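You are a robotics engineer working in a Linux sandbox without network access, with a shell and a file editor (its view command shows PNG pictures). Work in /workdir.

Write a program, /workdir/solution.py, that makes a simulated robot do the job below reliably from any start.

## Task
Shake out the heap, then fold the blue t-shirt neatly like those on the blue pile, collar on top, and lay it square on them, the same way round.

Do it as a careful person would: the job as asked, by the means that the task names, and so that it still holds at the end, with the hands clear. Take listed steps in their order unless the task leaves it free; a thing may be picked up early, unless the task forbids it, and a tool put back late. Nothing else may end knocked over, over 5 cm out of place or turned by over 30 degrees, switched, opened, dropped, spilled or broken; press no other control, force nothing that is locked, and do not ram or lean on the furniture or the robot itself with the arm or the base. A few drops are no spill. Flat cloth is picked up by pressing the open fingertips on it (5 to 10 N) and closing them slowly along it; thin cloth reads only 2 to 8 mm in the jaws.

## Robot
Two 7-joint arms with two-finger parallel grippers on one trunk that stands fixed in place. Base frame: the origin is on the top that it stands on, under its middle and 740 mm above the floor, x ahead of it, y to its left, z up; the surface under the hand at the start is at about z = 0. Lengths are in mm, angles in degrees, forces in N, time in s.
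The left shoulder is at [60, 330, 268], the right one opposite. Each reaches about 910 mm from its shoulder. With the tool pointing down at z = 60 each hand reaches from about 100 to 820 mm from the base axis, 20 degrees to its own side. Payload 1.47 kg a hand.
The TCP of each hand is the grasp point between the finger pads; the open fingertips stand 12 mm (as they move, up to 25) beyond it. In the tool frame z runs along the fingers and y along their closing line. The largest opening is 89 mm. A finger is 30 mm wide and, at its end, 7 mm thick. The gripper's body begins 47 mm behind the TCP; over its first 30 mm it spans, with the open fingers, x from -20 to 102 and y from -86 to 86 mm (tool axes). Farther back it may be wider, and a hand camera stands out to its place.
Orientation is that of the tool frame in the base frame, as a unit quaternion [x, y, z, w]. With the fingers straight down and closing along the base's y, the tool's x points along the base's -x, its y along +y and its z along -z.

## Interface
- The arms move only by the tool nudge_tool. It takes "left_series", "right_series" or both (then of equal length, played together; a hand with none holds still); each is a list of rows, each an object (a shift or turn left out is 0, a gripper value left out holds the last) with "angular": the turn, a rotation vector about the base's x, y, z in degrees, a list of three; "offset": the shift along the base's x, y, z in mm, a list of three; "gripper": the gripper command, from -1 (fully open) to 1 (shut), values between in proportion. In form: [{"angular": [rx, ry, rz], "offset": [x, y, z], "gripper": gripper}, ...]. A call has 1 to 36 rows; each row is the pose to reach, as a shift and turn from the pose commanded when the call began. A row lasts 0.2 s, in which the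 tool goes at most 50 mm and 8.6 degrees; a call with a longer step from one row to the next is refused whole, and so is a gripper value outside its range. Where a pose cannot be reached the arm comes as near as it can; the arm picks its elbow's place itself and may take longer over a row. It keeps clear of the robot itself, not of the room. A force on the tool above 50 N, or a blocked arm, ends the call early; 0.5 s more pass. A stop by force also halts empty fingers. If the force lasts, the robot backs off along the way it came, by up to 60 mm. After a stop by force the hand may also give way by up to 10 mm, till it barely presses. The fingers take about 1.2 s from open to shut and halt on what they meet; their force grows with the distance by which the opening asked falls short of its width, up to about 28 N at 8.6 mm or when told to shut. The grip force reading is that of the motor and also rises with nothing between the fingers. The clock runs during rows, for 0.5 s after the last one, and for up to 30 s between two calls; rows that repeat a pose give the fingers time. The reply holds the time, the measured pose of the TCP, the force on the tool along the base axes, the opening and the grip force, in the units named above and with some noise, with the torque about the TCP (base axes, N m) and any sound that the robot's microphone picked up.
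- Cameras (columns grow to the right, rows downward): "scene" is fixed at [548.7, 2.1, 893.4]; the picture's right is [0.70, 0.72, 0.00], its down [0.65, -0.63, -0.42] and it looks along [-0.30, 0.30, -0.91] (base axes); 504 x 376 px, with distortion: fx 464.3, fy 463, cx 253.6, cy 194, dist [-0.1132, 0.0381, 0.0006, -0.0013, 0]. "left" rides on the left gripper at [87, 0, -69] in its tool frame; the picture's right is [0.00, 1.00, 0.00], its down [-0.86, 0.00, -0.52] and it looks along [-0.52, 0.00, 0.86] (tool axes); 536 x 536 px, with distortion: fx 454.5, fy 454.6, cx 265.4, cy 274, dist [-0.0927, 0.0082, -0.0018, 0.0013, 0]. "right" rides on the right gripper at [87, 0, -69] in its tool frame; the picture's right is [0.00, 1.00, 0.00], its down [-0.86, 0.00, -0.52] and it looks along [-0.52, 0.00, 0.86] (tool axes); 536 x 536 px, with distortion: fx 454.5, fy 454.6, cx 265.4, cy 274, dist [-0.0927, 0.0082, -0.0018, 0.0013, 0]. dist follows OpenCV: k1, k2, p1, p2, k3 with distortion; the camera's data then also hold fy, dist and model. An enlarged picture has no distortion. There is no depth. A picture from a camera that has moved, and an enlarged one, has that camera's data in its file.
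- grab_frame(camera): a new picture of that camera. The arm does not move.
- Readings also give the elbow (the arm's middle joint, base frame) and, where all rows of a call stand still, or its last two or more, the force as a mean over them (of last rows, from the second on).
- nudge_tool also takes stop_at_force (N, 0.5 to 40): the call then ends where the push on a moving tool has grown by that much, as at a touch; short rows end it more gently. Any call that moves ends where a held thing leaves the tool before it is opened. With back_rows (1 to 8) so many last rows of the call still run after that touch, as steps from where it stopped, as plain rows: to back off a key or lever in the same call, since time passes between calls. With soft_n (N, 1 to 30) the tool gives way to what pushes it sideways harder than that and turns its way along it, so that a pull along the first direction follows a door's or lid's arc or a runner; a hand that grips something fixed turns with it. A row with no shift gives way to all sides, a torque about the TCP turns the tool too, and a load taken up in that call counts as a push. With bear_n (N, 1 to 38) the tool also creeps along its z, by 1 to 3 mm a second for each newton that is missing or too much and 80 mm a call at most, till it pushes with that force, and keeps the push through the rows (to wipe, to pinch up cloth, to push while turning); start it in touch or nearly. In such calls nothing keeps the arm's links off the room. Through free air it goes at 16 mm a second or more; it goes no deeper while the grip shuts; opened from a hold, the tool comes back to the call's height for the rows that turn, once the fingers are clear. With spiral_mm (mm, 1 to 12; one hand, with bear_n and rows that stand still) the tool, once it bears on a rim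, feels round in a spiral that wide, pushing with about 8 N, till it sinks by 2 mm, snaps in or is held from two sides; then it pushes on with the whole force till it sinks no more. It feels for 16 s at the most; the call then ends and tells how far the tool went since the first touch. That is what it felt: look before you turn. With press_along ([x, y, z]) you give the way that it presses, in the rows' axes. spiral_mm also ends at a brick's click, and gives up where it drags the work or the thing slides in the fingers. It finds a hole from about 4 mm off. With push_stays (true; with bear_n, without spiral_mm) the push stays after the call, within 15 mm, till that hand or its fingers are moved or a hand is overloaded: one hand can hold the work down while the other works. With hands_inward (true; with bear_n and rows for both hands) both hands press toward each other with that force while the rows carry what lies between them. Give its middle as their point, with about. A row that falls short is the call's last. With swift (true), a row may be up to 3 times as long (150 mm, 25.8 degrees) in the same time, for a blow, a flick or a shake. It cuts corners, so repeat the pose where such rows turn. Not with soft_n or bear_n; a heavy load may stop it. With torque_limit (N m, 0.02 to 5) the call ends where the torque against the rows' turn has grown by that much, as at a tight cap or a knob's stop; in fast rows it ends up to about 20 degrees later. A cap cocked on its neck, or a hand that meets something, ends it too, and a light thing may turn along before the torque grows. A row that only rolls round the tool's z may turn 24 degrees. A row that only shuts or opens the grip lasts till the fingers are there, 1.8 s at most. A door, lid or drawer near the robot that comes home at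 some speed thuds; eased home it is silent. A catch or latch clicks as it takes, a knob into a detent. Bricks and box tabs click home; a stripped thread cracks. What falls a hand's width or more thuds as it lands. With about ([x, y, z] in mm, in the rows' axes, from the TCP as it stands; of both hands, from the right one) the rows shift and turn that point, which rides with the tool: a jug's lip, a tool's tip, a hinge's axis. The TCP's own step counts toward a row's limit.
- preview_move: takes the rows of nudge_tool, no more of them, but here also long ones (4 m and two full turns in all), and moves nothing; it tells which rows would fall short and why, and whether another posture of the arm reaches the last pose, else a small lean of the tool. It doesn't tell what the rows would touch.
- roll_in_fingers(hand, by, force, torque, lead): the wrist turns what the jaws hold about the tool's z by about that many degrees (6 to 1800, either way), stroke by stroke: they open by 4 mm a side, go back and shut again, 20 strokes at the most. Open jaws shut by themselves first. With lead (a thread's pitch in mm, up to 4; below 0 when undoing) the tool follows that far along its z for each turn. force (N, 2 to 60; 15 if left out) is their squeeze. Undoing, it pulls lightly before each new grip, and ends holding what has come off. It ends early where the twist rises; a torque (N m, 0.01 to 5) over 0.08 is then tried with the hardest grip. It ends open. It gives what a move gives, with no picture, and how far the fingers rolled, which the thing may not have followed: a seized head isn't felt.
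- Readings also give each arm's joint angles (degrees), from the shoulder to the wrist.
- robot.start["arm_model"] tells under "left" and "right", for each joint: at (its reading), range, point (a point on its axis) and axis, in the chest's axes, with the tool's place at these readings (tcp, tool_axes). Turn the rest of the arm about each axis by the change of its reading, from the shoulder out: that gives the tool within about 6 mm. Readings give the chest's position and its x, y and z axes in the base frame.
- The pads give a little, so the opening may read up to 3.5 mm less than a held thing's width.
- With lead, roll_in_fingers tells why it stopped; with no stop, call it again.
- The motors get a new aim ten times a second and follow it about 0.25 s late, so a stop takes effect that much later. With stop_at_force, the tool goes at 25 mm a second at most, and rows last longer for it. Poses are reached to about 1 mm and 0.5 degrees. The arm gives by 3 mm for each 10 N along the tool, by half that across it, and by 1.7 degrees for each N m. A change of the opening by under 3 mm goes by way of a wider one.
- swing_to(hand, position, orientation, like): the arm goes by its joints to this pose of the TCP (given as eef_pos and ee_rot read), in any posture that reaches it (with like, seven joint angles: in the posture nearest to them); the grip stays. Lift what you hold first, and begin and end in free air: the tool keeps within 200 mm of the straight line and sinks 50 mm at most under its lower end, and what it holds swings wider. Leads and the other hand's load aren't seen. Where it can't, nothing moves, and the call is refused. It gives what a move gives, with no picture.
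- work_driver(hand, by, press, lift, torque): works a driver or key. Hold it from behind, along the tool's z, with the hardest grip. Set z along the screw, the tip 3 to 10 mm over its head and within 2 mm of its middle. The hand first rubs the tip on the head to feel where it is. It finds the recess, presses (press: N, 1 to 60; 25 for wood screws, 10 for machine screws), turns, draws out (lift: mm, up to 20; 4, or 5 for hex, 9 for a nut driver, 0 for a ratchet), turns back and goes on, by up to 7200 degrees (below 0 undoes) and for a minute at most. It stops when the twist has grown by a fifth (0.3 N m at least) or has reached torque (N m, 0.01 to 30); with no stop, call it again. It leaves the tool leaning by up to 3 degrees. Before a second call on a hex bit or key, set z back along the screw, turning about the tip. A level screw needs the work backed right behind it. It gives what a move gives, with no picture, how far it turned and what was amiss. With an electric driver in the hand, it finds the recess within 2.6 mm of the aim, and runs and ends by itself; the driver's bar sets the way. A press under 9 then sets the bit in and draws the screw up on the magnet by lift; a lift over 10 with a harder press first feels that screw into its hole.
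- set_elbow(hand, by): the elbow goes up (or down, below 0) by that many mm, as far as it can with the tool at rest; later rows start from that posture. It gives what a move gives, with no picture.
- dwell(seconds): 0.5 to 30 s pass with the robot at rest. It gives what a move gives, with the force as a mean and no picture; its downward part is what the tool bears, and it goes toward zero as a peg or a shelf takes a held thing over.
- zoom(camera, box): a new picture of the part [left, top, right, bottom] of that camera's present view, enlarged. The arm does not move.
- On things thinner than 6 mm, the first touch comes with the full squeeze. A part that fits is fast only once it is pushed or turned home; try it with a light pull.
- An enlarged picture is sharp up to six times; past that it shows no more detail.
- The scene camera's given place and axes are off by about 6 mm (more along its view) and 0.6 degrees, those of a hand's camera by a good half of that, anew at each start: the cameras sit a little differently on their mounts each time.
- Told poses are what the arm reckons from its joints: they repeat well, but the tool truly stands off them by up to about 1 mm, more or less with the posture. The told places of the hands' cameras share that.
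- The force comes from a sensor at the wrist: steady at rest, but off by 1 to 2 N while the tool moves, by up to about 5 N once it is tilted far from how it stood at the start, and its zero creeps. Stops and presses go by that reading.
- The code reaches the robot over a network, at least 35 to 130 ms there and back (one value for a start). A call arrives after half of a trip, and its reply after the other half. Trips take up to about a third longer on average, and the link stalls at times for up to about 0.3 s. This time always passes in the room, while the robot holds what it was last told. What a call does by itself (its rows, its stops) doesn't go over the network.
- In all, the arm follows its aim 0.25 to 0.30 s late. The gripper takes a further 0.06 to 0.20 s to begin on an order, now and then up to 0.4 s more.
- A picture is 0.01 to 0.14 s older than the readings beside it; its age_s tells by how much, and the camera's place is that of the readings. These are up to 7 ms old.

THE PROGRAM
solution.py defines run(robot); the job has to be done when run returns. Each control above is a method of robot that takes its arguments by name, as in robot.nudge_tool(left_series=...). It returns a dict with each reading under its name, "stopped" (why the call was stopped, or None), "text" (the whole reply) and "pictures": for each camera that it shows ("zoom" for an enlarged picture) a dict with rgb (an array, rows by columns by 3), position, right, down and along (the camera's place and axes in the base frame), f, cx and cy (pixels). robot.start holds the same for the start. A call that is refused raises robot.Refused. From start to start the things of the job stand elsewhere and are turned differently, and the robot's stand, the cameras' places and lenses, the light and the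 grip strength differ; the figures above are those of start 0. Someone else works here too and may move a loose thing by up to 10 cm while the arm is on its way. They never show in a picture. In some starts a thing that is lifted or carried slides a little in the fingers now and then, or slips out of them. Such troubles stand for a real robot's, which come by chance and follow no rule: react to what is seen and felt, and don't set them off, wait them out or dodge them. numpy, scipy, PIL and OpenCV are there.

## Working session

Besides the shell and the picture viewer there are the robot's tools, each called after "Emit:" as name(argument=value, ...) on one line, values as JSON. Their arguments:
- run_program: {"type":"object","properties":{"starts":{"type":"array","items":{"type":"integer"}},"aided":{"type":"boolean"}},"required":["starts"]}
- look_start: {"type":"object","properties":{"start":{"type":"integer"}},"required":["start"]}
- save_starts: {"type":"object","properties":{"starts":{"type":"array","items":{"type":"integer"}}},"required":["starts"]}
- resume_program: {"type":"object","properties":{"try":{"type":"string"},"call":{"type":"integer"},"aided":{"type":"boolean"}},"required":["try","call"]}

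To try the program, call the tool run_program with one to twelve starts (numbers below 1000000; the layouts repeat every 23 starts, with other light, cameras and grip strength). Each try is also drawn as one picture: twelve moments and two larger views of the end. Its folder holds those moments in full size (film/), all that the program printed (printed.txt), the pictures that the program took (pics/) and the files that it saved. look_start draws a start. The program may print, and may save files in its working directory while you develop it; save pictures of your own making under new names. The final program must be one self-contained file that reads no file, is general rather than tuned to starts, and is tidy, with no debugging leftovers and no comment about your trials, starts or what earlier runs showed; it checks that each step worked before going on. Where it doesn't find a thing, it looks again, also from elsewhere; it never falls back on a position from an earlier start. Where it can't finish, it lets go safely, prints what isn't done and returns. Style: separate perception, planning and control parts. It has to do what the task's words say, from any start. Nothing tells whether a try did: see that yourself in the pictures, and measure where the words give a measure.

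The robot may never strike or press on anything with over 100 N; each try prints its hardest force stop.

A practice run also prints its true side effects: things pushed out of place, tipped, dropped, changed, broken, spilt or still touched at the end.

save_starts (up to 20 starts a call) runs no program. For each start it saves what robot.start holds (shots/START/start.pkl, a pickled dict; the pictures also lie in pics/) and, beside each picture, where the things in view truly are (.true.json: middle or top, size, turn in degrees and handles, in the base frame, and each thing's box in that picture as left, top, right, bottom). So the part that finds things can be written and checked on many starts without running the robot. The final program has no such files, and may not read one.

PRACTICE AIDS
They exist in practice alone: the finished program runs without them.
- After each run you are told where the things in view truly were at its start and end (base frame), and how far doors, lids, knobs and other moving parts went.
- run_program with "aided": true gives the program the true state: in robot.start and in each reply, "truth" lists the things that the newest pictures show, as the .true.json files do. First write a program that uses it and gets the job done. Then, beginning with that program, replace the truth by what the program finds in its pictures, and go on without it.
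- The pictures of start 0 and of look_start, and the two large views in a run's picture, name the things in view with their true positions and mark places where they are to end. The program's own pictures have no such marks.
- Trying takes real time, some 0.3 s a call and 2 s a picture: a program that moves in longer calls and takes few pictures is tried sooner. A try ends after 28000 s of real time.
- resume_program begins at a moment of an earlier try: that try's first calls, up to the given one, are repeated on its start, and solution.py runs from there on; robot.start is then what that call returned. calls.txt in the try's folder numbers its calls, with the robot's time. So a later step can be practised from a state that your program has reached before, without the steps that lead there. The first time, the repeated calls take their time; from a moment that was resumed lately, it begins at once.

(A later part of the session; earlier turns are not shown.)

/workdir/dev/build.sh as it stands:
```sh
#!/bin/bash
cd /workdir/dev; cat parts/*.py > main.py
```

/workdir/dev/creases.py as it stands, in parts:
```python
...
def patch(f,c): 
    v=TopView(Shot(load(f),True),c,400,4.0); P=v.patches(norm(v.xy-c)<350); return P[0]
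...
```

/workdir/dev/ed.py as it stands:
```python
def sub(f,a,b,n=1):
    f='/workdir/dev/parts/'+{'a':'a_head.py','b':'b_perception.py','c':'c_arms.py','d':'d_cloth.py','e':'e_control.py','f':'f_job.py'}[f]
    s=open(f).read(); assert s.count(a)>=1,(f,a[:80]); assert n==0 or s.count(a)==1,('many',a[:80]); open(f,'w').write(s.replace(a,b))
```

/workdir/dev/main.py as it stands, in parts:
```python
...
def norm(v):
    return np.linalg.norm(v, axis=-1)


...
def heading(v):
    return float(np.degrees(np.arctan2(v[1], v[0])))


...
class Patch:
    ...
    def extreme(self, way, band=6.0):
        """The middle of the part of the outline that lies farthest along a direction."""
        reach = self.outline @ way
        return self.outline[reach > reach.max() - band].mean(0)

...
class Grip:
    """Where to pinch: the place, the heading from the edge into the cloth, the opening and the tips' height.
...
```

View /workdir/view/a.png

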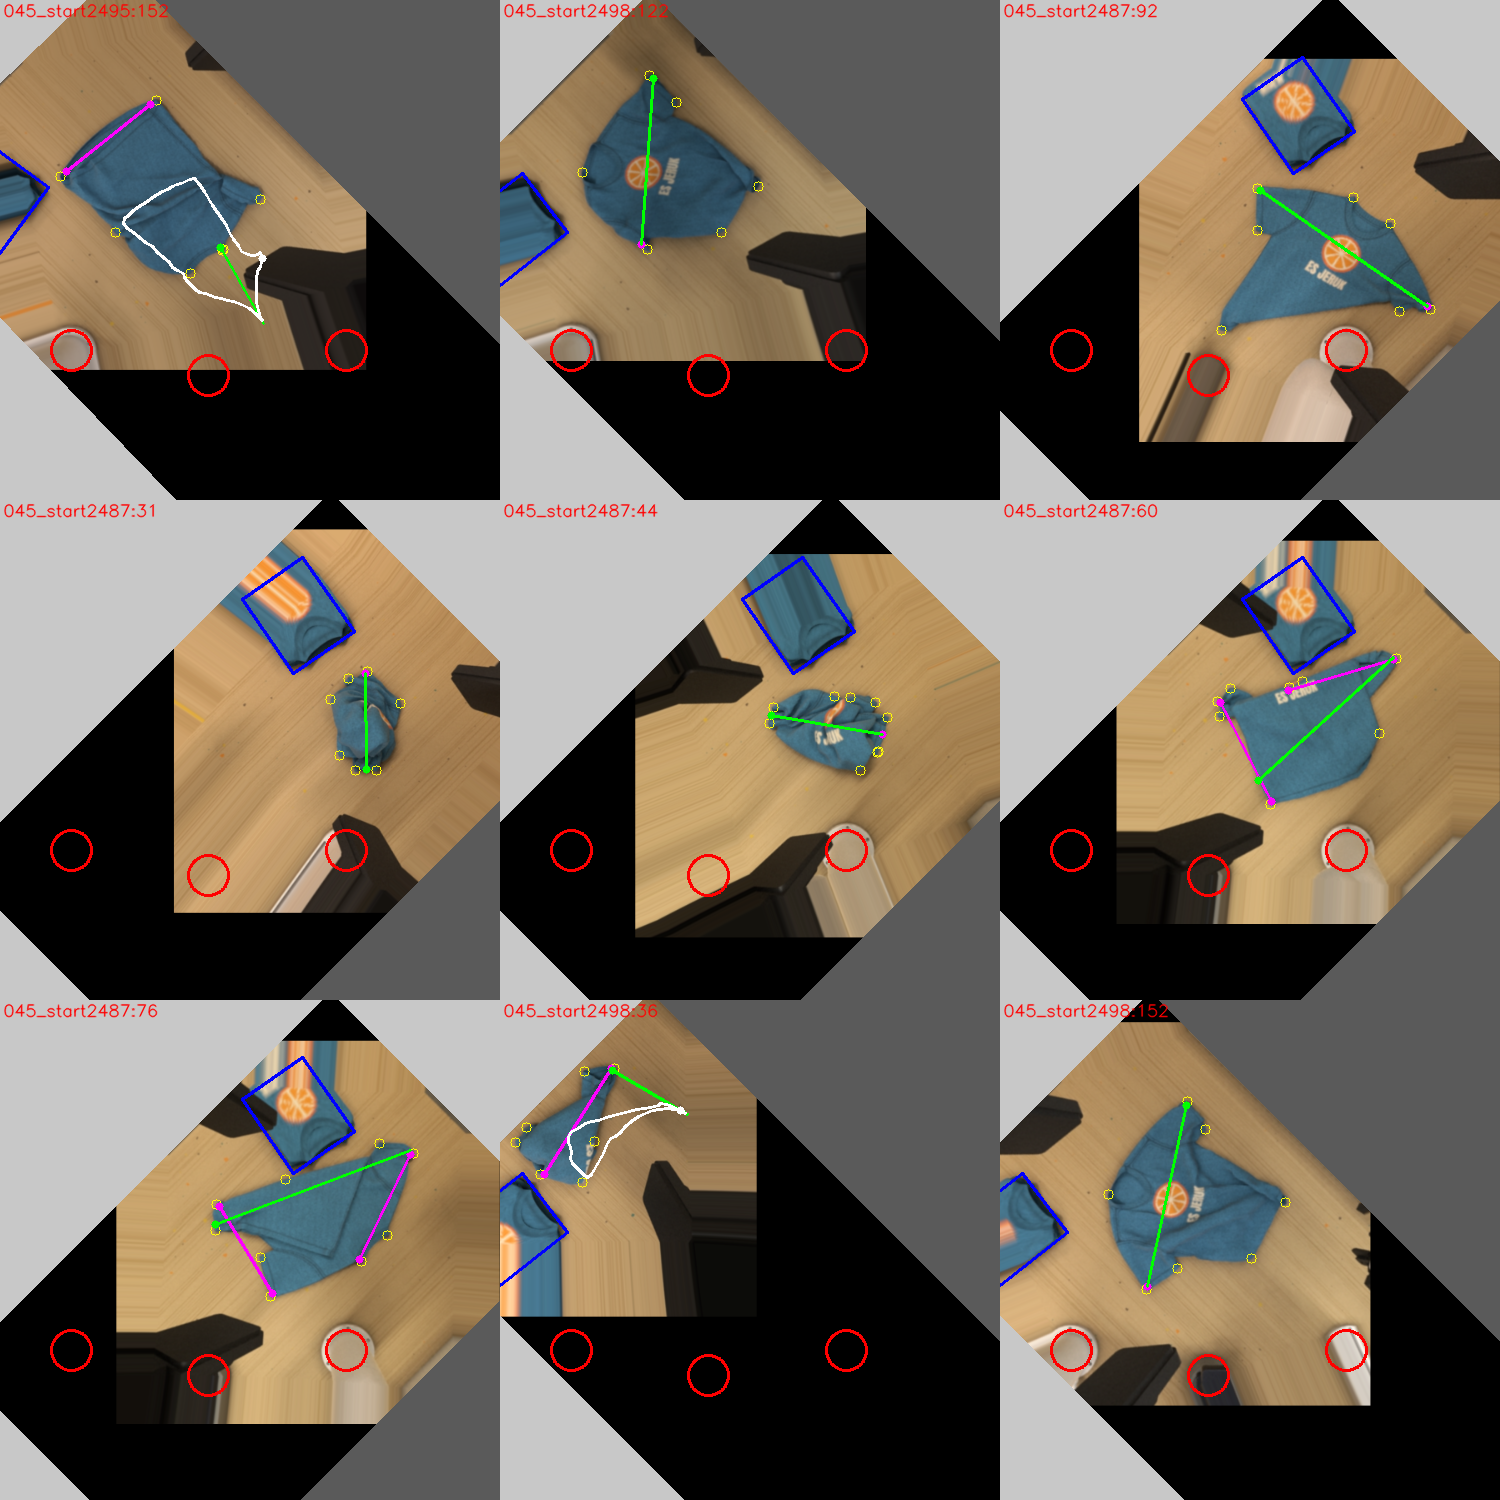

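```bash
cd /workdir/dev; cat t_pull.py; for r in 043 044 045; do python3 t_pull.py $r; done 2>&1 | cut -c1-220
```

```text
import glob,re,numpy as np,sys
for d in sorted(glob.glob('/workdir/runs/0[34]*_start*')):
    if int(d.split('/')[-1][:3])<int(sys.argv[1]): continue
    try: L=open(d+'/log.txt').read().split('\n')
    except: continue
    def P(l):
        m=re.search(r'l\[(.*?)\] g(\S+) F(\d+) r\[(.*?)\] g(\S+) F(\d+)',l); a,b=np.array(eval(m[1])),np.array(eval(m[4])); return f'{np.linalg.norm(a-b):.0f} g{m[2]}/{m[5]} F{m[3]}/{m[6]}'
    C=[l for l in L if l.startswith('#') and ' nudge' in l and 'REFUSED' not in l]
    for i,l in enumerate(C):
        if 'stop_at_force' in l and i+2<len(C) and 'swift' in C[i+1]:
            S=[x.split()[3] for x in L if x.startswith('>> spread')]
            print(d[-13:],' | '.join(P(x) for x in C[i-2:i+3]),'stop' if 'stopped' in l else '',S[:3]); break
043_start2441 339 g4.4/2.4 F6/7 | 458 g4.4/2.4 F5/5 | 481 g2.0/2.0 F0/0 | 481 g0.0/2.0 F1/1 | 482 g0.0/2.0 F0/0 stop ['27', '41', '31']
043_start2443 408 g3.7/3.7 F6/7 | 412 g3.2/3.2 F1/1 | 477 g3.7/3.7 F3/3 | 478 g3.7/3.7 F3/2 | 474 g3.2/3.7 F3/2 stop ['27', '51', '97']
043_start2445 227 g2.7/2.7 F6/7 | 352 g2.4/2.7 F0/1 | 491 g3.7/2.7 F3/3 | 491 g3.7/2.7 F3/3 | 489 g3.7/2.7 F3/2 stop ['29', '96', '148']
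043_start2448 226 g2.3/3.2 F6/6 | 351 g2.3/2.1 F1/1 | 495 g2.3/2.1 F3/3 | 496 g2.3/2.1 F3/3 | 493 g2.3/2.1 F3/3 stop ['28', '102', '137']
043_start2451 217 g4.1/3.7 F7/7 | 349 g3.7/3.7 F0/0 | 416 g3.7/3.7 F3/2 | 417 g3.7/3.7 F3/3 | 413 g3.7/3.7 F2/2 stop ['28', '90', '142']
043_start2452 219 g3.1/3.1 F6/6 | 348 g2.9/2.9 F0/0 | 415 g3.1/2.9 F2/2 | 416 g3.1/2.9 F3/3 | 415 g3.1/2.9 F2/3 stop ['28', '94', '139']
043_start2454 226 g2.4/3.2 F6/6 | 349 g1.5/3.2 F0/0 | 499 g1.3/3.2 F2/2 | 499 g1.5/3.2 F2/3 | 499 g1.5/3.2 F2/2 stop ['28', '96', '132']
043_start2455 420 g2.9/4.9 F5/6 | 423 g2.9/4.3 F1/1 | 500 g3.2/4.9 F3/3 | 502 g3.2/4.9 F3/3 | 500 g3.2/4.9 F3/3 stop ['28', '53', '104']
043_start2457 223 g2.3/2.7 F6/7 | 355 g2.3/2.7 F1/0 | 415 g2.3/2.7 F2/2 | 415 g2.3/2.7 F2/2 | 413 g2.3/2.7 F3/3 stop ['29', '92', '154']
043_start2459 227 g2.5/3.1 F5/6 | 353 g2.0/3.1 F1/0 | 495 g2.8/3.6 F3/3 | 496 g2.8/3.6 F3/3 | 494 g2.8/3.6 F2/2 stop ['29', '95', '139']
043_start2460 223 g2.4/3.5 F7/6 | 346 g2.4/3.3 F1/0 | 491 g2.9/3.5 F3/3 | 490 g2.9/3.5 F3/3 | 490 g2.9/3.3 F3/2 stop ['28', '94', '142']
044_start2461 220 g3.6/3.2 F6/7 | 354 g3.2/3.2 F1/0 | 413 g3.6/3.2 F3/3 | 414 g3.6/3.2 F3/3 | 412 g3.6/3.2 F3/3 stop ['29', '90', '143']
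044_start2462 219 g2.9/3.5 F6/7 | 352 g2.6/3.2 F1/1 | 484 g3.2/3.5 F3/3 | 485 g3.2/3.2 F3/3 | 483 g3.2/3.2 F3/2 stop ['28', '99', '141']
044_start2463 221 g2.3/4.4 F7/6 | 347 g2.1/4.4 F0/0 | 496 g3.2/4.8 F3/3 | 496 g2.8/4.8 F3/3 | 495 g2.8/4.8 F3/2 stop ['28', '98', '146']
044_start2464 253 g4.1/3.1 F6/5 | 372 g4.1/3.1 F0/1 | 454 g4.1/3.1 F3/3 | 455 g4.1/3.1 F3/3 | 454 g4.1/3.1 F4/3 stop ['28', '32', '94']
044_start2465 228 g2.9/3.6 F6/6 | 352 g2.5/3.6 F1/1 | 495 g2.9/3.6 F3/3 | 495 g2.9/3.6 F3/3 | 494 g2.9/3.6 F3/3 stop ['29', '99', '149']
044_start2467 223 g2.8/4.3 F6/7 | 349 g2.8/4.3 F1/1 | 491 g3.1/4.3 F3/3 | 492 g3.7/4.3 F3/3 | 490 g3.7/4.3 F3/2 stop ['28', '95', '142']
044_start2469 213 g3.6/4.3 F5/5 | 345 g3.1/4.0 F1/1 | 416 g3.1/4.0 F3/3 | 415 g3.1/4.0 F3/3 | 414 g3.1/4.0 F3/3 stop ['27', '92', '140']
044_start2470 224 g2.8/4.0 F6/7 | 350 g2.8/3.5 F1/1 | 493 g2.8/4.0 F3/3 | 494 g2.8/4.0 F3/3 | 492 g2.8/3.5 F3/3 stop ['28', '101', '142']
044_start2472 221 g3.0/3.7 F7/6 | 347 g2.2/3.3 F1/1 | 491 g3.0/3.7 F3/2 | 491 g2.2/3.7 F3/2 | 491 g3.0/3.7 F2/2 stop ['27', '100', '140']
044_start2473 226 g2.5/2.5 F6/6 | 350 g2.0/2.0 F0/0 | 519 g2.0/0.8 F1/1 | 509 g2.0/0.8 F1/0 | 509 g2.0/0.8 F1/0 stop ['28', '30', '34']
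044_start2476 226 g3.2/2.7 F7/6 | 351 g3.2/2.7 F0/0 | 484 g3.6/2.7 F3/3 | 487 g3.6/2.7 F3/3 | 483 g3.6/2.7 F3/2 stop ['28', '97', '148']
044_start2481 225 g2.4/4.8 F7/6 | 350 g2.4/4.5 F1/1 | 485 g3.2/4.5 F2/3 | 484 g2.9/4.5 F2/3 | 483 g2.9/4.5 F2/2 stop ['28', '95', '132']
045_start2485 282 g2.8/3.2 F7/7 | 287 g2.8/2.0 F1/0 | 341 g3.2/2.0 F4/3 | 340 g3.2/2.0 F4/3 | 338 g3.2/2.0 F3/4 stop ['28', '35', '35']
045_start2486 224 g2.8/3.2 F6/6 | 345 g2.4/2.8 F1/1 | 486 g2.4/3.2 F2/2 | 487 g2.4/3.2 F1/1 | 486 g2.4/3.2 F1/1  ['27', '100', '133']
045_start2487 269 g3.1/2.5 F6/10 | 373 g3.1/2.0 F1/0 | 446 g3.1/2.8 F2/2 | 448 g3.1/2.8 F3/2 | 446 g3.1/2.8 F2/2 stop ['28', '37', '88']
045_start2490 297 g3.6/3.1 F9/6 | 301 g3.1/3.1 F1/0 | 336 g3.6/3.1 F2/2 | 335 g3.6/3.1 F2/2 | 335 g3.6/3.1 F2/2 stop ['28', '38', '115']
045_start2492 216 g4.0/3.2 F6/5 | 350 g3.6/3.2 F0/1 | 408 g3.6/3.2 F3/2 | 408 g4.0/3.2 F3/3 | 406 g4.0/3.2 F3/3 stop ['28', '88', '137']
045_start2493 222 g3.6/2.3 F7/7 | 349 g3.1/1.7 F0/0 | 427 g3.1/0.4 F1/1 | 426 g3.1/0.4 F1/1 | 426 g3.6/0.4 F1/1 stop ['28', '42', '43']
045_start2495 229 g2.5/2.5 F7/6 | 352 g2.1/2.1 F1/1 | 486 g2.5/2.5 F1/1 | 486 g2.5/2.5 F1/1 | 485 g2.5/2.5 F1/1  ['28', '107', '148']
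045_start2497 221 g2.4/3.6 F7/6 | 349 g2.0/3.2 F1/1 | 486 g2.4/3.2 F2/2 | 486 g2.4/3.2 F2/2 | 486 g2.4/3.2 F2/1  ['27', '100', '142']
045_start2498 228 g2.7/2.7 F5/6 | 351 g2.7/1.3 F0/0 | 488 g2.7/0.0 F1/1 | 488 g2.7/0.0 F1/1 | 489 g2.7/0.0 F0/0 stop ['28', '32', '32']
045_start2503 226 g2.8/2.8 F5/6 | 351 g2.8/2.8 F1/0 | 485 g3.2/3.2 F3/2 | 488 g3.6/3.2 F3/2 | 483 g3.6/3.2 F3/2  ['28', '98', '145']
045_start2504 226 g2.4/2.8 F6/6 | 351 g1.5/1.5 F1/0 | 486 g1.5/1.5 F2/1 | 486 g1.5/1.5 F1/1 | 486 g1.5/1.5 F2/2  ['28', '107', '151']
045_start2505 207 g3.5/3.5 F6/6 | 345 g3.2/3.5 F1/1 | 392 g3.5/3.5 F2/3 | 392 g3.5/3.5 F3/3 | 391 g3.5/3.5 F4/2 stop ['27', '87', '141']
044_start2461 220 g3.6/3.2 F6/7 | 354 g3.2/3.2 F1/0 | 413 g3.6/3.2 F3/3 | 414 g3.6/3.2 F3/3 | 412 g3.6/3.2 F3/3 stop ['29', '90', '143']
044_start2462 219 g2.9/3.5 F6/7 | 352 g2.6/3.2 F1/1 | 484 g3.2/3.5 F3/3 | 485 g3.2/3.2 F3/3 | 483 g3.2/3.2 F3/2 stop ['28', '99', '141']
044_start2463 221 g2.3/4.4 F7/6 | 347 g2.1/4.4 F0/0 | 496 g3.2/4.8 F3/3 | 496 g2.8/4.8 F3/3 | 495 g2.8/4.8 F3/2 stop ['28', '98', '146']
044_start2464 253 g4.1/3.1 F6/5 | 372 g4.1/3.1 F0/1 | 454 g4.1/3.1 F3/3 | 455 g4.1/3.1 F3/3 | 454 g4.1/3.1 F4/3 stop ['28', '32', '94']
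044_start2465 228 g2.9/3.6 F6/6 | 352 g2.5/3.6 F1/1 | 495 g2.9/3.6 F3/3 | 495 g2.9/3.6 F3/3 | 494 g2.9/3.6 F3/3 stop ['29', '99', '149']
044_start2467 223 g2.8/4.3 F6/7 | 349 g2.8/4.3 F1/1 | 491 g3.1/4.3 F3/3 | 492 g3.7/4.3 F3/3 | 490 g3.7/4.3 F3/2 stop ['28', '95', '142']
044_start2469 213 g3.6/4.3 F5/5 | 345 g3.1/4.0 F1/1 | 416 g3.1/4.0 F3/3 | 415 g3.1/4.0 F3/3 | 414 g3.1/4.0 F3/3 stop ['27', '92', '140']
044_start2470 224 g2.8/4.0 F6/7 | 350 g2.8/3.5 F1/1 | 493 g2.8/4.0 F3/3 | 494 g2.8/4.0 F3/3 | 492 g2.8/3.5 F3/3 stop ['28', '101', '142']
044_start2472 221 g3.0/3.7 F7/6 | 347 g2.2/3.3 F1/1 | 491 g3.0/3.7 F3/2 | 491 g2.2/3.7 F3/2 | 491 g3.0/3.7 F2/2 stop ['27', '100', '140']
044_start2473 226 g2.5/2.5 F6/6 | 350 g2.0/2.0 F0/0 | 519 g2.0/0.8 F1/1 | 509 g2.0/0.8 F1/0 | 509 g2.0/0.8 F1/0 stop ['28', '30', '34']
044_start2476 226 g3.2/2.7 F7/6 | 351 g3.2/2.7 F0/0 | 484 g3.6/2.7 F3/3 | 487 g3.6/2.7 F3/3 | 483 g3.6/2.7 F3/2 stop ['28', '97', '148']
044_start2481 225 g2.4/4.8 F7/6 | 350 g2.4/4.5 F1/1 | 485 g3.2/4.5 F2/3 | 484 g2.9/4.5 F2/3 | 483 g2.9/4.5 F2/2 stop ['28', '95', '132']
045_start2485 282 g2.8/3.2 F7/7 | 287 g2.8/2.0 F1/0 | 341 g3.2/2.0 F4/3 | 340 g3.2/2.0 F4/3 | 338 g3.2/2.0 F3/4 stop ['28', '35', '35']
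045_start2486 224 g2.8/3.2 F6/6 | 345 g2.4/2.8 F1/1 | 486 g2.4/3.2 F2/2 | 487 g2.4/3.2 F1/1 | 486 g2.4/3.2 F1/1  ['27', '100', '133']
045_start2487 269 g3.1/2.5 F6/10 | 373 g3.1/2.0 F1/0 | 446 g3.1/2.8 F2/2 | 448 g3.1/2.8 F3/2 | 446 g3.1/2.8 F2/2 stop ['28', '37', '88']
045_start2490 297 g3.6/3.1 F9/6 | 301 g3.1/3.1 F1/0 | 336 g3.6/3.1 F2/2 | 335 g3.6/3.1 F2/2 | 335 g3.6/3.1 F2/2 stop ['28', '38', '115']
045_start2492 216 g4.0/3.2 F6/5 | 350 g3.6/3.2 F0/1 | 408 g3.6/3.2 F3/2 | 408 g4.0/3.2 F3/3 | 406 g4.0/3.2 F3/3 stop ['28', '88', '137']
045_start2493 222 g3.6/2.3 F7/7 | 349 g3.1/1.7 F0/0 | 427 g3.1/0.4 F1/1 | 426 g3.1/0.4 F1/1 | 426 g3.6/0.4 F1/1 stop ['28', '42', '43']
045_start2495 229 g2.5/2.5 F7/6 | 352 g2.1/2.1 F1/1 | 486 g2.5/2.5 F1/1 | 486 g2.5/2.5 F1/1 | 485 g2.5/2.5 F1/1  ['28', '107', '148']
045_start2497 221 g2.4/3.6 F7/6 | 349 g2.0/3.2 F1/1 | 486 g2.4/3.2 F2/2 | 486 g2.4/3.2 F2/2 | 486 g2.4/3.2 F2/1  ['27', '100', '142']
045_start2498 228 g2.7/2.7 F5/6 | 351 g2.7/1.3 F0/0 | 488 g2.7/0.0 F1/1 | 488 g2.7/0.0 F1/1 | 489 g2.7/0.0 F0/0 stop ['28', '32', '32']
045_start2503 226 g2.8/2.8 F5/6 | 351 g2.8/2.8 F1/0 | 485 g3.2/3.2 F3/2 | 488 g3.6/3.2 F3/2 | 483 g3.6/3.2 F3/2  ['28', '98', '145']
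045_start2504 226 g2.4/2.8 F6/6 | 351 g1.5/1.5 F1/0 | 486 g1.5/1.5 F2/1 | 486 g1.5/1.5 F1/1 | 486 g1.5/1.5 F2/2  ['28', '107', '151']
045_start2505 207 g3.5/3.5 F6/6 | 345 g3.2/3.5 F1/1 | 392 g3.5/3.5 F2/3 | 392 g3.5/3.5 F3/3 | 391 g3.5/3.5 F4/2 stop ['27', '87', '141']
045_start2485 282 g2.8/3.2 F7/7 | 287 g2.8/2.0 F1/0 | 341 g3.2/2.0 F4/3 | 340 g3.2/2.0 F4/3 | 338 g3.2/2.0 F3/4 stop ['28', '35', '35']
045_start2486 224 g2.8/3.2 F6/6 | 345 g2.4/2.8 F1/1 | 486 g2.4/3.2 F2/2 | 487 g2.4/3.2 F1/1 | 486 g2.4/3.2 F1/1  ['27', '100', '133']
045_start2487 269 g3.1/2.5 F6/10 | 373 g3.1/2.0 F1/0 | 446 g3.1/2.8 F2/2 | 448 g3.1/2.8 F3/2 | 446 g3.1/2.8 F2/2 stop ['28', '37', '88']
045_start2490 297 g3.6/3.1 F9/6 | 301 g3.1/3.1 F1/0 | 336 g3.6/3.1 F2/2 | 335 g3.6/3.1 F2/2 | 335 g3.6/3.1 F2/2 stop ['28', '38', '115']
045_start2492 216 g4.0/3.2 F6/5 | 350 g3.6/3.2 F0/1 | 408 g3.6/3.2 F3/2 | 408 g4.0/3.2 F3/3 | 406 g4.0/3.2 F3/3 stop ['28', '88', '137']
045_start2493 222 g3.6/2.3 F7/7 | 349 g3.1/1.7 F0/0 | 427 g3.1/0.4 F1/1 | 426 g3.1/0.4 F1/1 | 426 g3.6/0.4 F1/1 stop ['28', '42', '43']
045_start2495 229 g2.5/2.5 F7/6 | 352 g2.1/2.1 F1/1 | 486 g2.5/2.5 F1/1 | 486 g2.5/2.5 F1/1 | 485 g2.5/2.5 F1/1  ['28', '107', '148']
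045_start2497 221 g2.4/3.6 F7/6 | 349 g2.0/3.2 F1/1 | 486 g2.4/3.2 F2/2 | 486 g2.4/3.2 F2/2 | 486 g2.4/3.2 F2/1  ['27', '100', '142']
045_start2498 228 g2.7/2.7 F5/6 | 351 g2.7/1.3 F0/0 | 488 g2.7/0.0 F1/1 | 488 g2.7/0.0 F1/1 | 489 g2.7/0.0 F0/0 stop ['28', '32', '32']
045_start2503 226 g2.8/2.8 F5/6 | 351 g2.8/2.8 F1/0 | 485 g3.2/3.2 F3/2 | 488 g3.6/3.2 F3/2 | 483 g3.6/3.2 F3/2  ['28', '98', '145']
045_start2504 226 g2.4/2.8 F6/6 | 351 g1.5/1.5 F1/0 | 486 g1.5/1.5 F2/1 | 486 g1.5/1.5 F1/1 | 486 g1.5/1.5 F2/2  ['28', '107', '151']
045_start2505 207 g3.5/3.5 F6/6 | 345 g3.2/3.5 F1/1 | 392 g3.5/3.5 F2/3 | 392 g3.5/3.5 F3/3 | 391 g3.5/3.5 F4/2 stop ['27', '87', '141']
```

```bash
cd /workdir/dev; cat > /tmp/x.py <<'EOF'
from ed import sub
sub('d','''    return [Grip(patch.extreme(sign * axis, 12), heading(-sign * axis)) for sign in (1, -1)]''','''    return [Grip(patch.extreme(sign * axis, 12) - 5 * sign * axis, heading(-sign * axis)) for sign in (1, -1)]''')
sub('d','''+ 0.3 * norm(pair.mean(0) - goal) + 2 * crumpled''','''+ 0.2 * norm(pair.mean(0) - goal) + 2 * crumpled''')
sub('d','''+ 0.1 * norm(way))''','''+ 0.2 * norm(way))''')
EOF
PYTHONPATH=. python3 /tmp/x.py && ./build.sh
sed -i "s/^KIND=.*/KIND={2515:'drop1',2516:'strip',2517:'towslip'}/; s/>2700/>2100/" vary.py
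(python3 sim.py 1 3 5 0 & python3 sim.py 2 3 8 13; wait) 2>&1 | cut -c1-300
```

```text
L3 s1 True 38s t207 min-13 survey spread [none] spread [none] spread SHAKEd spread FLING spread sleeves sleeves side [none] side half transfer inspect
L3 s2 True 51s t244 min-14 survey spread [none] spread [none] spread SHAKEu spread [none] FLING spread [-6] OVER spread FLING spread sleeves sleeves side [none] side half transfer inspect
L8 s2 True 14s t166 min9 survey spread SHAKEu spread FLING spread sleeves sleeves side side half transfer inspect
L5 s1 True 38s t241 min6 survey spread [none] spread SHAKEd spread [none] FLING spread OVER spread FLING spread sleeves sleeves side side half transfer inspect
L13 s2 True 14s t168 min18 survey spread SHAKEu spread FLING spread sleeves sleeves side side half transfer inspect
L0 s1 True 24s t207 min7 survey spread SHAKEd spread [none] [4] FLING spread OVER spread FLING spread sleeves sleeves side side half transfer inspect
```

Emit:
run_program(starts=[2507,2508,2509,2510,2511,2512,2513,2514,2515,2516,2517,2533])

```text
start 2507: the program ran to its end; ended at 215 s after 121 calls; force stops 0; side effects: none; picture: runs/046_start2507/film.png
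truly, at the start (base frame, mm): blue t-shirt middle [545.0, 201.0, 36.0], its own corners (two of the hem, then the upper outer ends) [[483.0, 250.0, 2.0], [547.0, 214.0, 2.0], [526.0, 99.0, 1.0], [553.0, 300.0, 1.0]], the middle of its top edge [603.0, 140.0, 5.0], 19% lying open; folded blue t-shirt middle [307.0, 450.0, 31.0], turned -130.0 degrees; folded blue t-shirt middle [320.0, 446.0, 10.0], turned -133.0 degrees; light switch rocker middle [803.0, 45.0, 453.0], turned to 7.0 degrees (shut -7.0, open 7.0)
truly, at the end (base frame, mm): blue t-shirt middle [302.0, 454.0, 56.0], its own corners (two of the hem, then the upper outer ends) [[372.0, 412.0, 49.0], [340.0, 373.0, 50.0], [257.0, 382.0, 62.0], [369.0, 503.0, 49.0]], the middle of its top edge [373.0, 370.0, 43.0], 26% lying open; folded blue t-shirt middle [301.0, 455.0, 31.0], turned -131.0 degrees; folded blue t-shirt middle [319.0, 447.0, 10.0], turned -133.0 degrees
truly, parts that move: light switch rocker turns from -7 (shut) to 7 (open) degrees: 7 at the start, 7 to 7 on the way, 7 at the end

start 2508: the program ran to its end; ended at 228 s after 120 calls; force stops 0; side effects: none; picture: runs/046_start2508/film.png
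truly, at the start (base frame, mm): blue t-shirt middle [487.0, 148.0, 36.0], its own corners (two of the hem, then the upper outer ends) [[426.0, 199.0, 2.0], [489.0, 161.0, 2.0], [464.0, 47.0, 1.0], [498.0, 247.0, 1.0]], the middle of its top edge [542.0, 86.0, 5.0], 19% lying open; folded blue t-shirt middle [359.0, 472.0, 31.0], turned -127.0 degrees; folded blue t-shirt middle [374.0, 471.0, 10.0], turned -130.0 degrees
truly, at the end (base frame, mm): blue t-shirt middle [355.0, 480.0, 55.0], its own corners (two of the hem, then the upper outer ends) [[422.0, 438.0, 53.0], [421.0, 424.0, 52.0], [362.0, 373.0, 43.0], [353.0, 554.0, 58.0]], the middle of its top edge [452.0, 428.0, 43.0], 27% lying open; folded blue t-shirt middle [359.0, 472.0, 31.0], turned -127.0 degrees; folded blue t-shirt middle [374.0, 471.0, 10.0], turned -130.0 degrees

start 2509: the program ran to its end; ended at 241 s after 127 calls; force stops 0; side effects: none; picture: runs/046_start2509/film.png
truly, at the start (base frame, mm): blue t-shirt middle [531.0, 228.0, 36.0], its own corners (two of the hem, then the upper outer ends) [[475.0, 283.0, 2.0], [534.0, 240.0, 2.0], [501.0, 129.0, 1.0], [550.0, 325.0, 1.0]], the middle of its top edge [582.0, 161.0, 5.0], 19% lying open; folded blue t-shirt middle [404.0, 491.0, 31.0], turned -135.0 degrees; folded blue t-shirt middle [413.0, 486.0, 10.0], turned -137.0 degrees
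truly, at the end (base frame, mm): blue t-shirt middle [398.0, 499.0, 54.0], its own corners (two of the hem, then the upper outer ends) [[463.0, 449.0, 55.0], [424.0, 415.0, 53.0], [387.0, 433.0, 62.0], [462.0, 533.0, 62.0]], the middle of its top edge [464.0, 410.0, 43.0], 27% lying open; folded blue t-shirt middle [404.0, 491.0, 31.0], turned -135.0 degrees; folded blue t-shirt middle [413.0, 486.0, 10.0], turned -137.0 degrees

start 2510: the program ran to its end; ended at 484 s after 177 calls; force stops 0; side effects: none; picture: runs/046_start2510/film.png
truly, at the start (base frame, mm): blue t-shirt middle [367.0, -375.0, 36.0], its own corners (two of the hem, then the upper outer ends) [[416.0, -312.0, 2.0], [380.0, -376.0, 2.0], [265.0, -356.0, 1.0], [466.0, -382.0, 1.0]], the middle of its top edge [307.0, -432.0, 5.0], 20% lying open; folded blue t-shirt middle [624.0, -216.0, 31.0], turned 125.0 degrees; folded blue t-shirt middle [615.0, -221.0, 10.0], turned 122.0 degrees
truly, at the end (base frame, mm): blue t-shirt middle [366.0, -43.0, 9.0], its own corners (two of the hem, then the upper outer ends) [[475.0, 141.0, 4.0], [438.0, 158.0, 2.0], [268.0, -111.0, 1.0], [307.0, -156.0, 33.0]], the middle of its top edge [321.0, -249.0, 3.0], 67% lying open; folded blue t-shirt middle [624.0, -216.0, 31.0], turned 125.0 degrees; folded blue t-shirt middle [615.0, -221.0, 10.0], turned 122.0 degrees

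start 2511: the program ran to its end; ended at 234 s after 122 calls; force stops 0; side effects: none; picture: runs/046_start2511/film.png
truly, at the start (base frame, mm): blue t-shirt middle [592.0, 285.0, 36.0], its own corners (two of the hem, then the upper outer ends) [[526.0, 329.0, 2.0], [592.0, 298.0, 2.0], [580.0, 181.0, 1.0], [592.0, 384.0, 1.0]], the middle of its top edge [654.0, 229.0, 5.0], 20% lying open; folded blue t-shirt middle [416.0, 526.0, 31.0], turned -128.0 degrees; folded blue t-shirt middle [430.0, 525.0, 10.0], turned -131.0 degrees
truly, at the end (base frame, mm): blue t-shirt middle [406.0, 532.0, 55.0], its own corners (two of the hem, then the upper outer ends) [[477.0, 475.0, 46.0], [454.0, 459.0, 51.0], [373.0, 480.0, 51.0], [418.0, 603.0, 51.0]], the middle of its top edge [486.0, 444.0, 46.0], 28% lying open; folded blue t-shirt middle [416.0, 526.0, 31.0], turned -128.0 degrees; folded blue t-shirt middle [430.0, 525.0, 10.0], turned -131.0 degrees

start 2512: the program ran to its end; ended at 285 s after 140 calls; force stops 0; side effects: none; picture: runs/046_start2512/film.png
truly, at the start (base frame, mm): blue t-shirt middle [413.0, 454.0, 36.0], its own corners (two of the hem, then the upper outer ends) [[335.0, 468.0, 2.0], [408.0, 466.0, 2.0], [443.0, 355.0, 1.0], [373.0, 545.0, 1.0]], the middle of its top edge [492.0, 428.0, 5.0], 20% lying open; light switch rocker middle [735.0, 600.0, 453.0], turned to 7.0 degrees (shut -7.0, open 7.0); folded blue t-shirt middle [114.0, 545.0, 31.0], turned -79.0 degrees; folded blue t-shirt middle [125.0, 557.0, 10.0], turned -81.0 degrees
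truly, at the end (base frame, mm): blue t-shirt middle [107.0, 550.0, 55.0], its own corners (two of the hem, then the upper outer ends) [[186.0, 590.0, 56.0], [199.0, 532.0, 51.0], [160.0, 479.0, 49.0], [120.0, 626.0, 50.0]], the middle of its top edge [207.0, 586.0, 43.0], 27% lying open; folded blue t-shirt middle [114.0, 545.0, 31.0], turned -79.0 degrees; folded blue t-shirt middle [125.0, 557.0, 10.0], turned -81.0 degrees
truly, parts that move: light switch rocker turns from -7 (shut) to 7 (open) degrees: 7 at the start, 7 to 7 on the way, 7 at the end

start 2513: the program ran to its end; ended at 202 s after 113 calls; force stops 0; side effects: none; picture: runs/046_start2513/film.png
truly, at the start (base frame, mm): blue t-shirt middle [457.0, 148.0, 36.0], its own corners (two of the hem, then the upper outer ends) [[404.0, 207.0, 2.0], [461.0, 160.0, 2.0], [421.0, 50.0, 1.0], [482.0, 244.0, 1.0]], the middle of its top edge [503.0, 78.0, 5.0], 19% lying open; folded blue t-shirt middle [359.0, 484.0, 31.0], turned -138.0 degrees; folded blue t-shirt middle [367.0, 478.0, 10.0], turned -140.0 degrees
truly, at the end (base frame, mm): blue t-shirt middle [353.0, 490.0, 56.0], its own corners (two of the hem, then the upper outer ends) [[402.0, 443.0, 45.0], [380.0, 423.0, 54.0], [353.0, 454.0, 59.0], [393.0, 526.0, 58.0]], the middle of its top edge [428.0, 386.0, 41.0], 28% lying open; folded blue t-shirt middle [359.0, 485.0, 31.0], turned -138.0 degrees; folded blue t-shirt middle [367.0, 478.0, 10.0], turned -140.0 degrees

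start 2514: the program ran to its end; ended at 237 s after 120 calls; force stops 0; side effects: none; picture: runs/046_start2514/film.png
truly, at the start (base frame, mm): blue t-shirt middle [483.0, 157.0, 36.0], its own corners (two of the hem, then the upper outer ends) [[411.0, 189.0, 2.0], [481.0, 170.0, 2.0], [489.0, 53.0, 1.0], [466.0, 255.0, 1.0]], the middle of its top edge [554.0, 112.0, 5.0], 19% lying open; folded blue t-shirt middle [325.0, 446.0, 31.0], turned -137.0 degrees; folded blue t-shirt middle [333.0, 439.0, 10.0], turned -139.0 degrees
truly, at the end (base frame, mm): blue t-shirt middle [315.0, 452.0, 55.0], its own corners (two of the hem, then the upper outer ends) [[361.0, 416.0, 46.0], [352.0, 401.0, 46.0], [318.0, 426.0, 62.0], [354.0, 397.0, 46.0]], the middle of its top edge [395.0, 357.0, 42.0], 28% lying open; folded blue t-shirt middle [322.0, 449.0, 31.0], turned -137.0 degrees; folded blue t-shirt middle [332.0, 440.0, 10.0], turned -140.0 degrees

start 2515: the program ran to its end; ended at 866 s after 533 calls; force stops 5, the hardest at 54 N; side effects: none; picture: runs/046_start2515/film.png
truly, at the start (base frame, mm): blue t-shirt middle [472.0, 147.0, 36.0], its own corners (two of the hem, then the upper outer ends) [[415.0, 202.0, 2.0], [475.0, 160.0, 2.0], [444.0, 47.0, 1.0], [489.0, 245.0, 1.0]], the middle of its top edge [524.0, 82.0, 5.0], 20% lying open; folded blue t-shirt middle [289.0, 431.0, 31.0], turned -135.0 degrees; folded blue t-shirt middle [298.0, 426.0, 10.0], turned -137.0 degrees
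truly, at the end (base frame, mm): blue t-shirt middle [473.0, 101.0, 5.0], its own corners (two of the hem, then the upper outer ends) [[227.0, 109.0, 2.0], [415.0, 349.0, 12.0], [682.0, 243.0, 8.0], [408.0, -148.0, 11.0]], the middle of its top edge [478.0, 93.0, 6.0], 72% lying open
truly, parts that move: door lever turns from 0 (shut) to 40 (open) degrees: -0 at the start, -0 to -0 on the way, -0 at the end; light switch rocker turns from -7 (shut) to 7 (open) degrees: 7 at the start, 7 to 7 on the way, 7 at the end

start 2516: the program ran to its end; ended at 335 s after 161 calls; force stops 0; side effects: none; picture: runs/046_start2516/film.png
truly, at the start (base frame, mm): blue t-shirt middle [601.0, 273.0, 36.0], its own corners (two of the hem, then the upper outer ends) [[550.0, 333.0, 2.0], [605.0, 286.0, 2.0], [562.0, 177.0, 1.0], [628.0, 369.0, 1.0]], the middle of its top edge [646.0, 203.0, 5.0], 19% lying open; folded blue t-shirt middle [369.0, 480.0, 31.0], turned -142.0 degrees; folded blue t-shirt middle [373.0, 470.0, 10.0], turned -145.0 degrees
truly, at the end (base frame, mm): blue t-shirt middle [408.0, 91.0, 6.0], its own corners (two of the hem, then the upper outer ends) [[620.0, -1.0, 14.0], [434.0, -169.0, 9.0], [170.0, 49.0, 5.0], [419.0, 275.0, 9.0]], the middle of its top edge [293.0, 252.0, 2.0], 87% lying open

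start 2517: the program ran to its end; ended at 492 s after 166 calls; force stops 0; side effects: none; picture: runs/046_start2517/film.png
truly, at the start (base frame, mm): blue t-shirt middle [466.0, 138.0, 36.0], its own corners (two of the hem, then the upper outer ends) [[434.0, 210.0, 2.0], [473.0, 149.0, 2.0], [401.0, 57.0, 1.0], [519.0, 222.0, 1.0]], the middle of its top edge [489.0, 57.0, 5.0], 19% lying open; folded blue t-shirt middle [356.0, 461.0, 31.0], turned -134.0 degrees; folded blue t-shirt middle [366.0, 456.0, 10.0], turned -137.0 degrees
truly, at the end (base frame, mm): blue t-shirt middle [537.0, 57.0, 8.0], its own corners (two of the hem, then the upper outer ends) [[398.0, 231.0, 10.0], [650.0, 211.0, 11.0], [599.0, 182.0, 19.0], [371.0, -92.0, 10.0]], the middle of its top edge [470.0, -41.0, 11.0], 60% lying open; folded blue t-shirt middle [356.0, 461.0, 31.0], turned -134.0 degrees; folded blue t-shirt middle [366.0, 456.0, 10.0], turned -137.0 degrees

start 2533: the program ran to its end; ended at 431 s after 183 calls; force stops 0; side effects: none; picture: runs/046_start2533/film.png
truly, at the start (base frame, mm): blue t-shirt middle [367.0, -375.0, 36.0], its own corners (two of the hem, then the upper outer ends) [[415.0, -312.0, 2.0], [380.0, -376.0, 2.0], [265.0, -356.0, 1.0], [466.0, -382.0, 1.0]], the middle of its top edge [307.0, -433.0, 5.0], 20% lying open; folded blue t-shirt middle [623.0, -216.0, 31.0], turned 125.0 degrees; folded blue t-shirt middle [615.0, -221.0, 10.0], turned 122.0 degrees
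truly, at the end (base frame, mm): blue t-shirt middle [645.0, -234.0, 55.0], its own corners (two of the hem, then the upper outer ends) [[577.0, -287.0, 52.0], [572.0, -262.0, 47.0], [588.0, -196.0, 52.0], [636.0, -262.0, 61.0]], the middle of its top edge [547.0, -283.0, 46.0], 27% lying open; folded blue t-shirt middle [628.0, -229.0, 31.0], turned 125.0 degrees; folded blue t-shirt middle [638.0, -243.0, 10.0], turned 125.0 degrees
```

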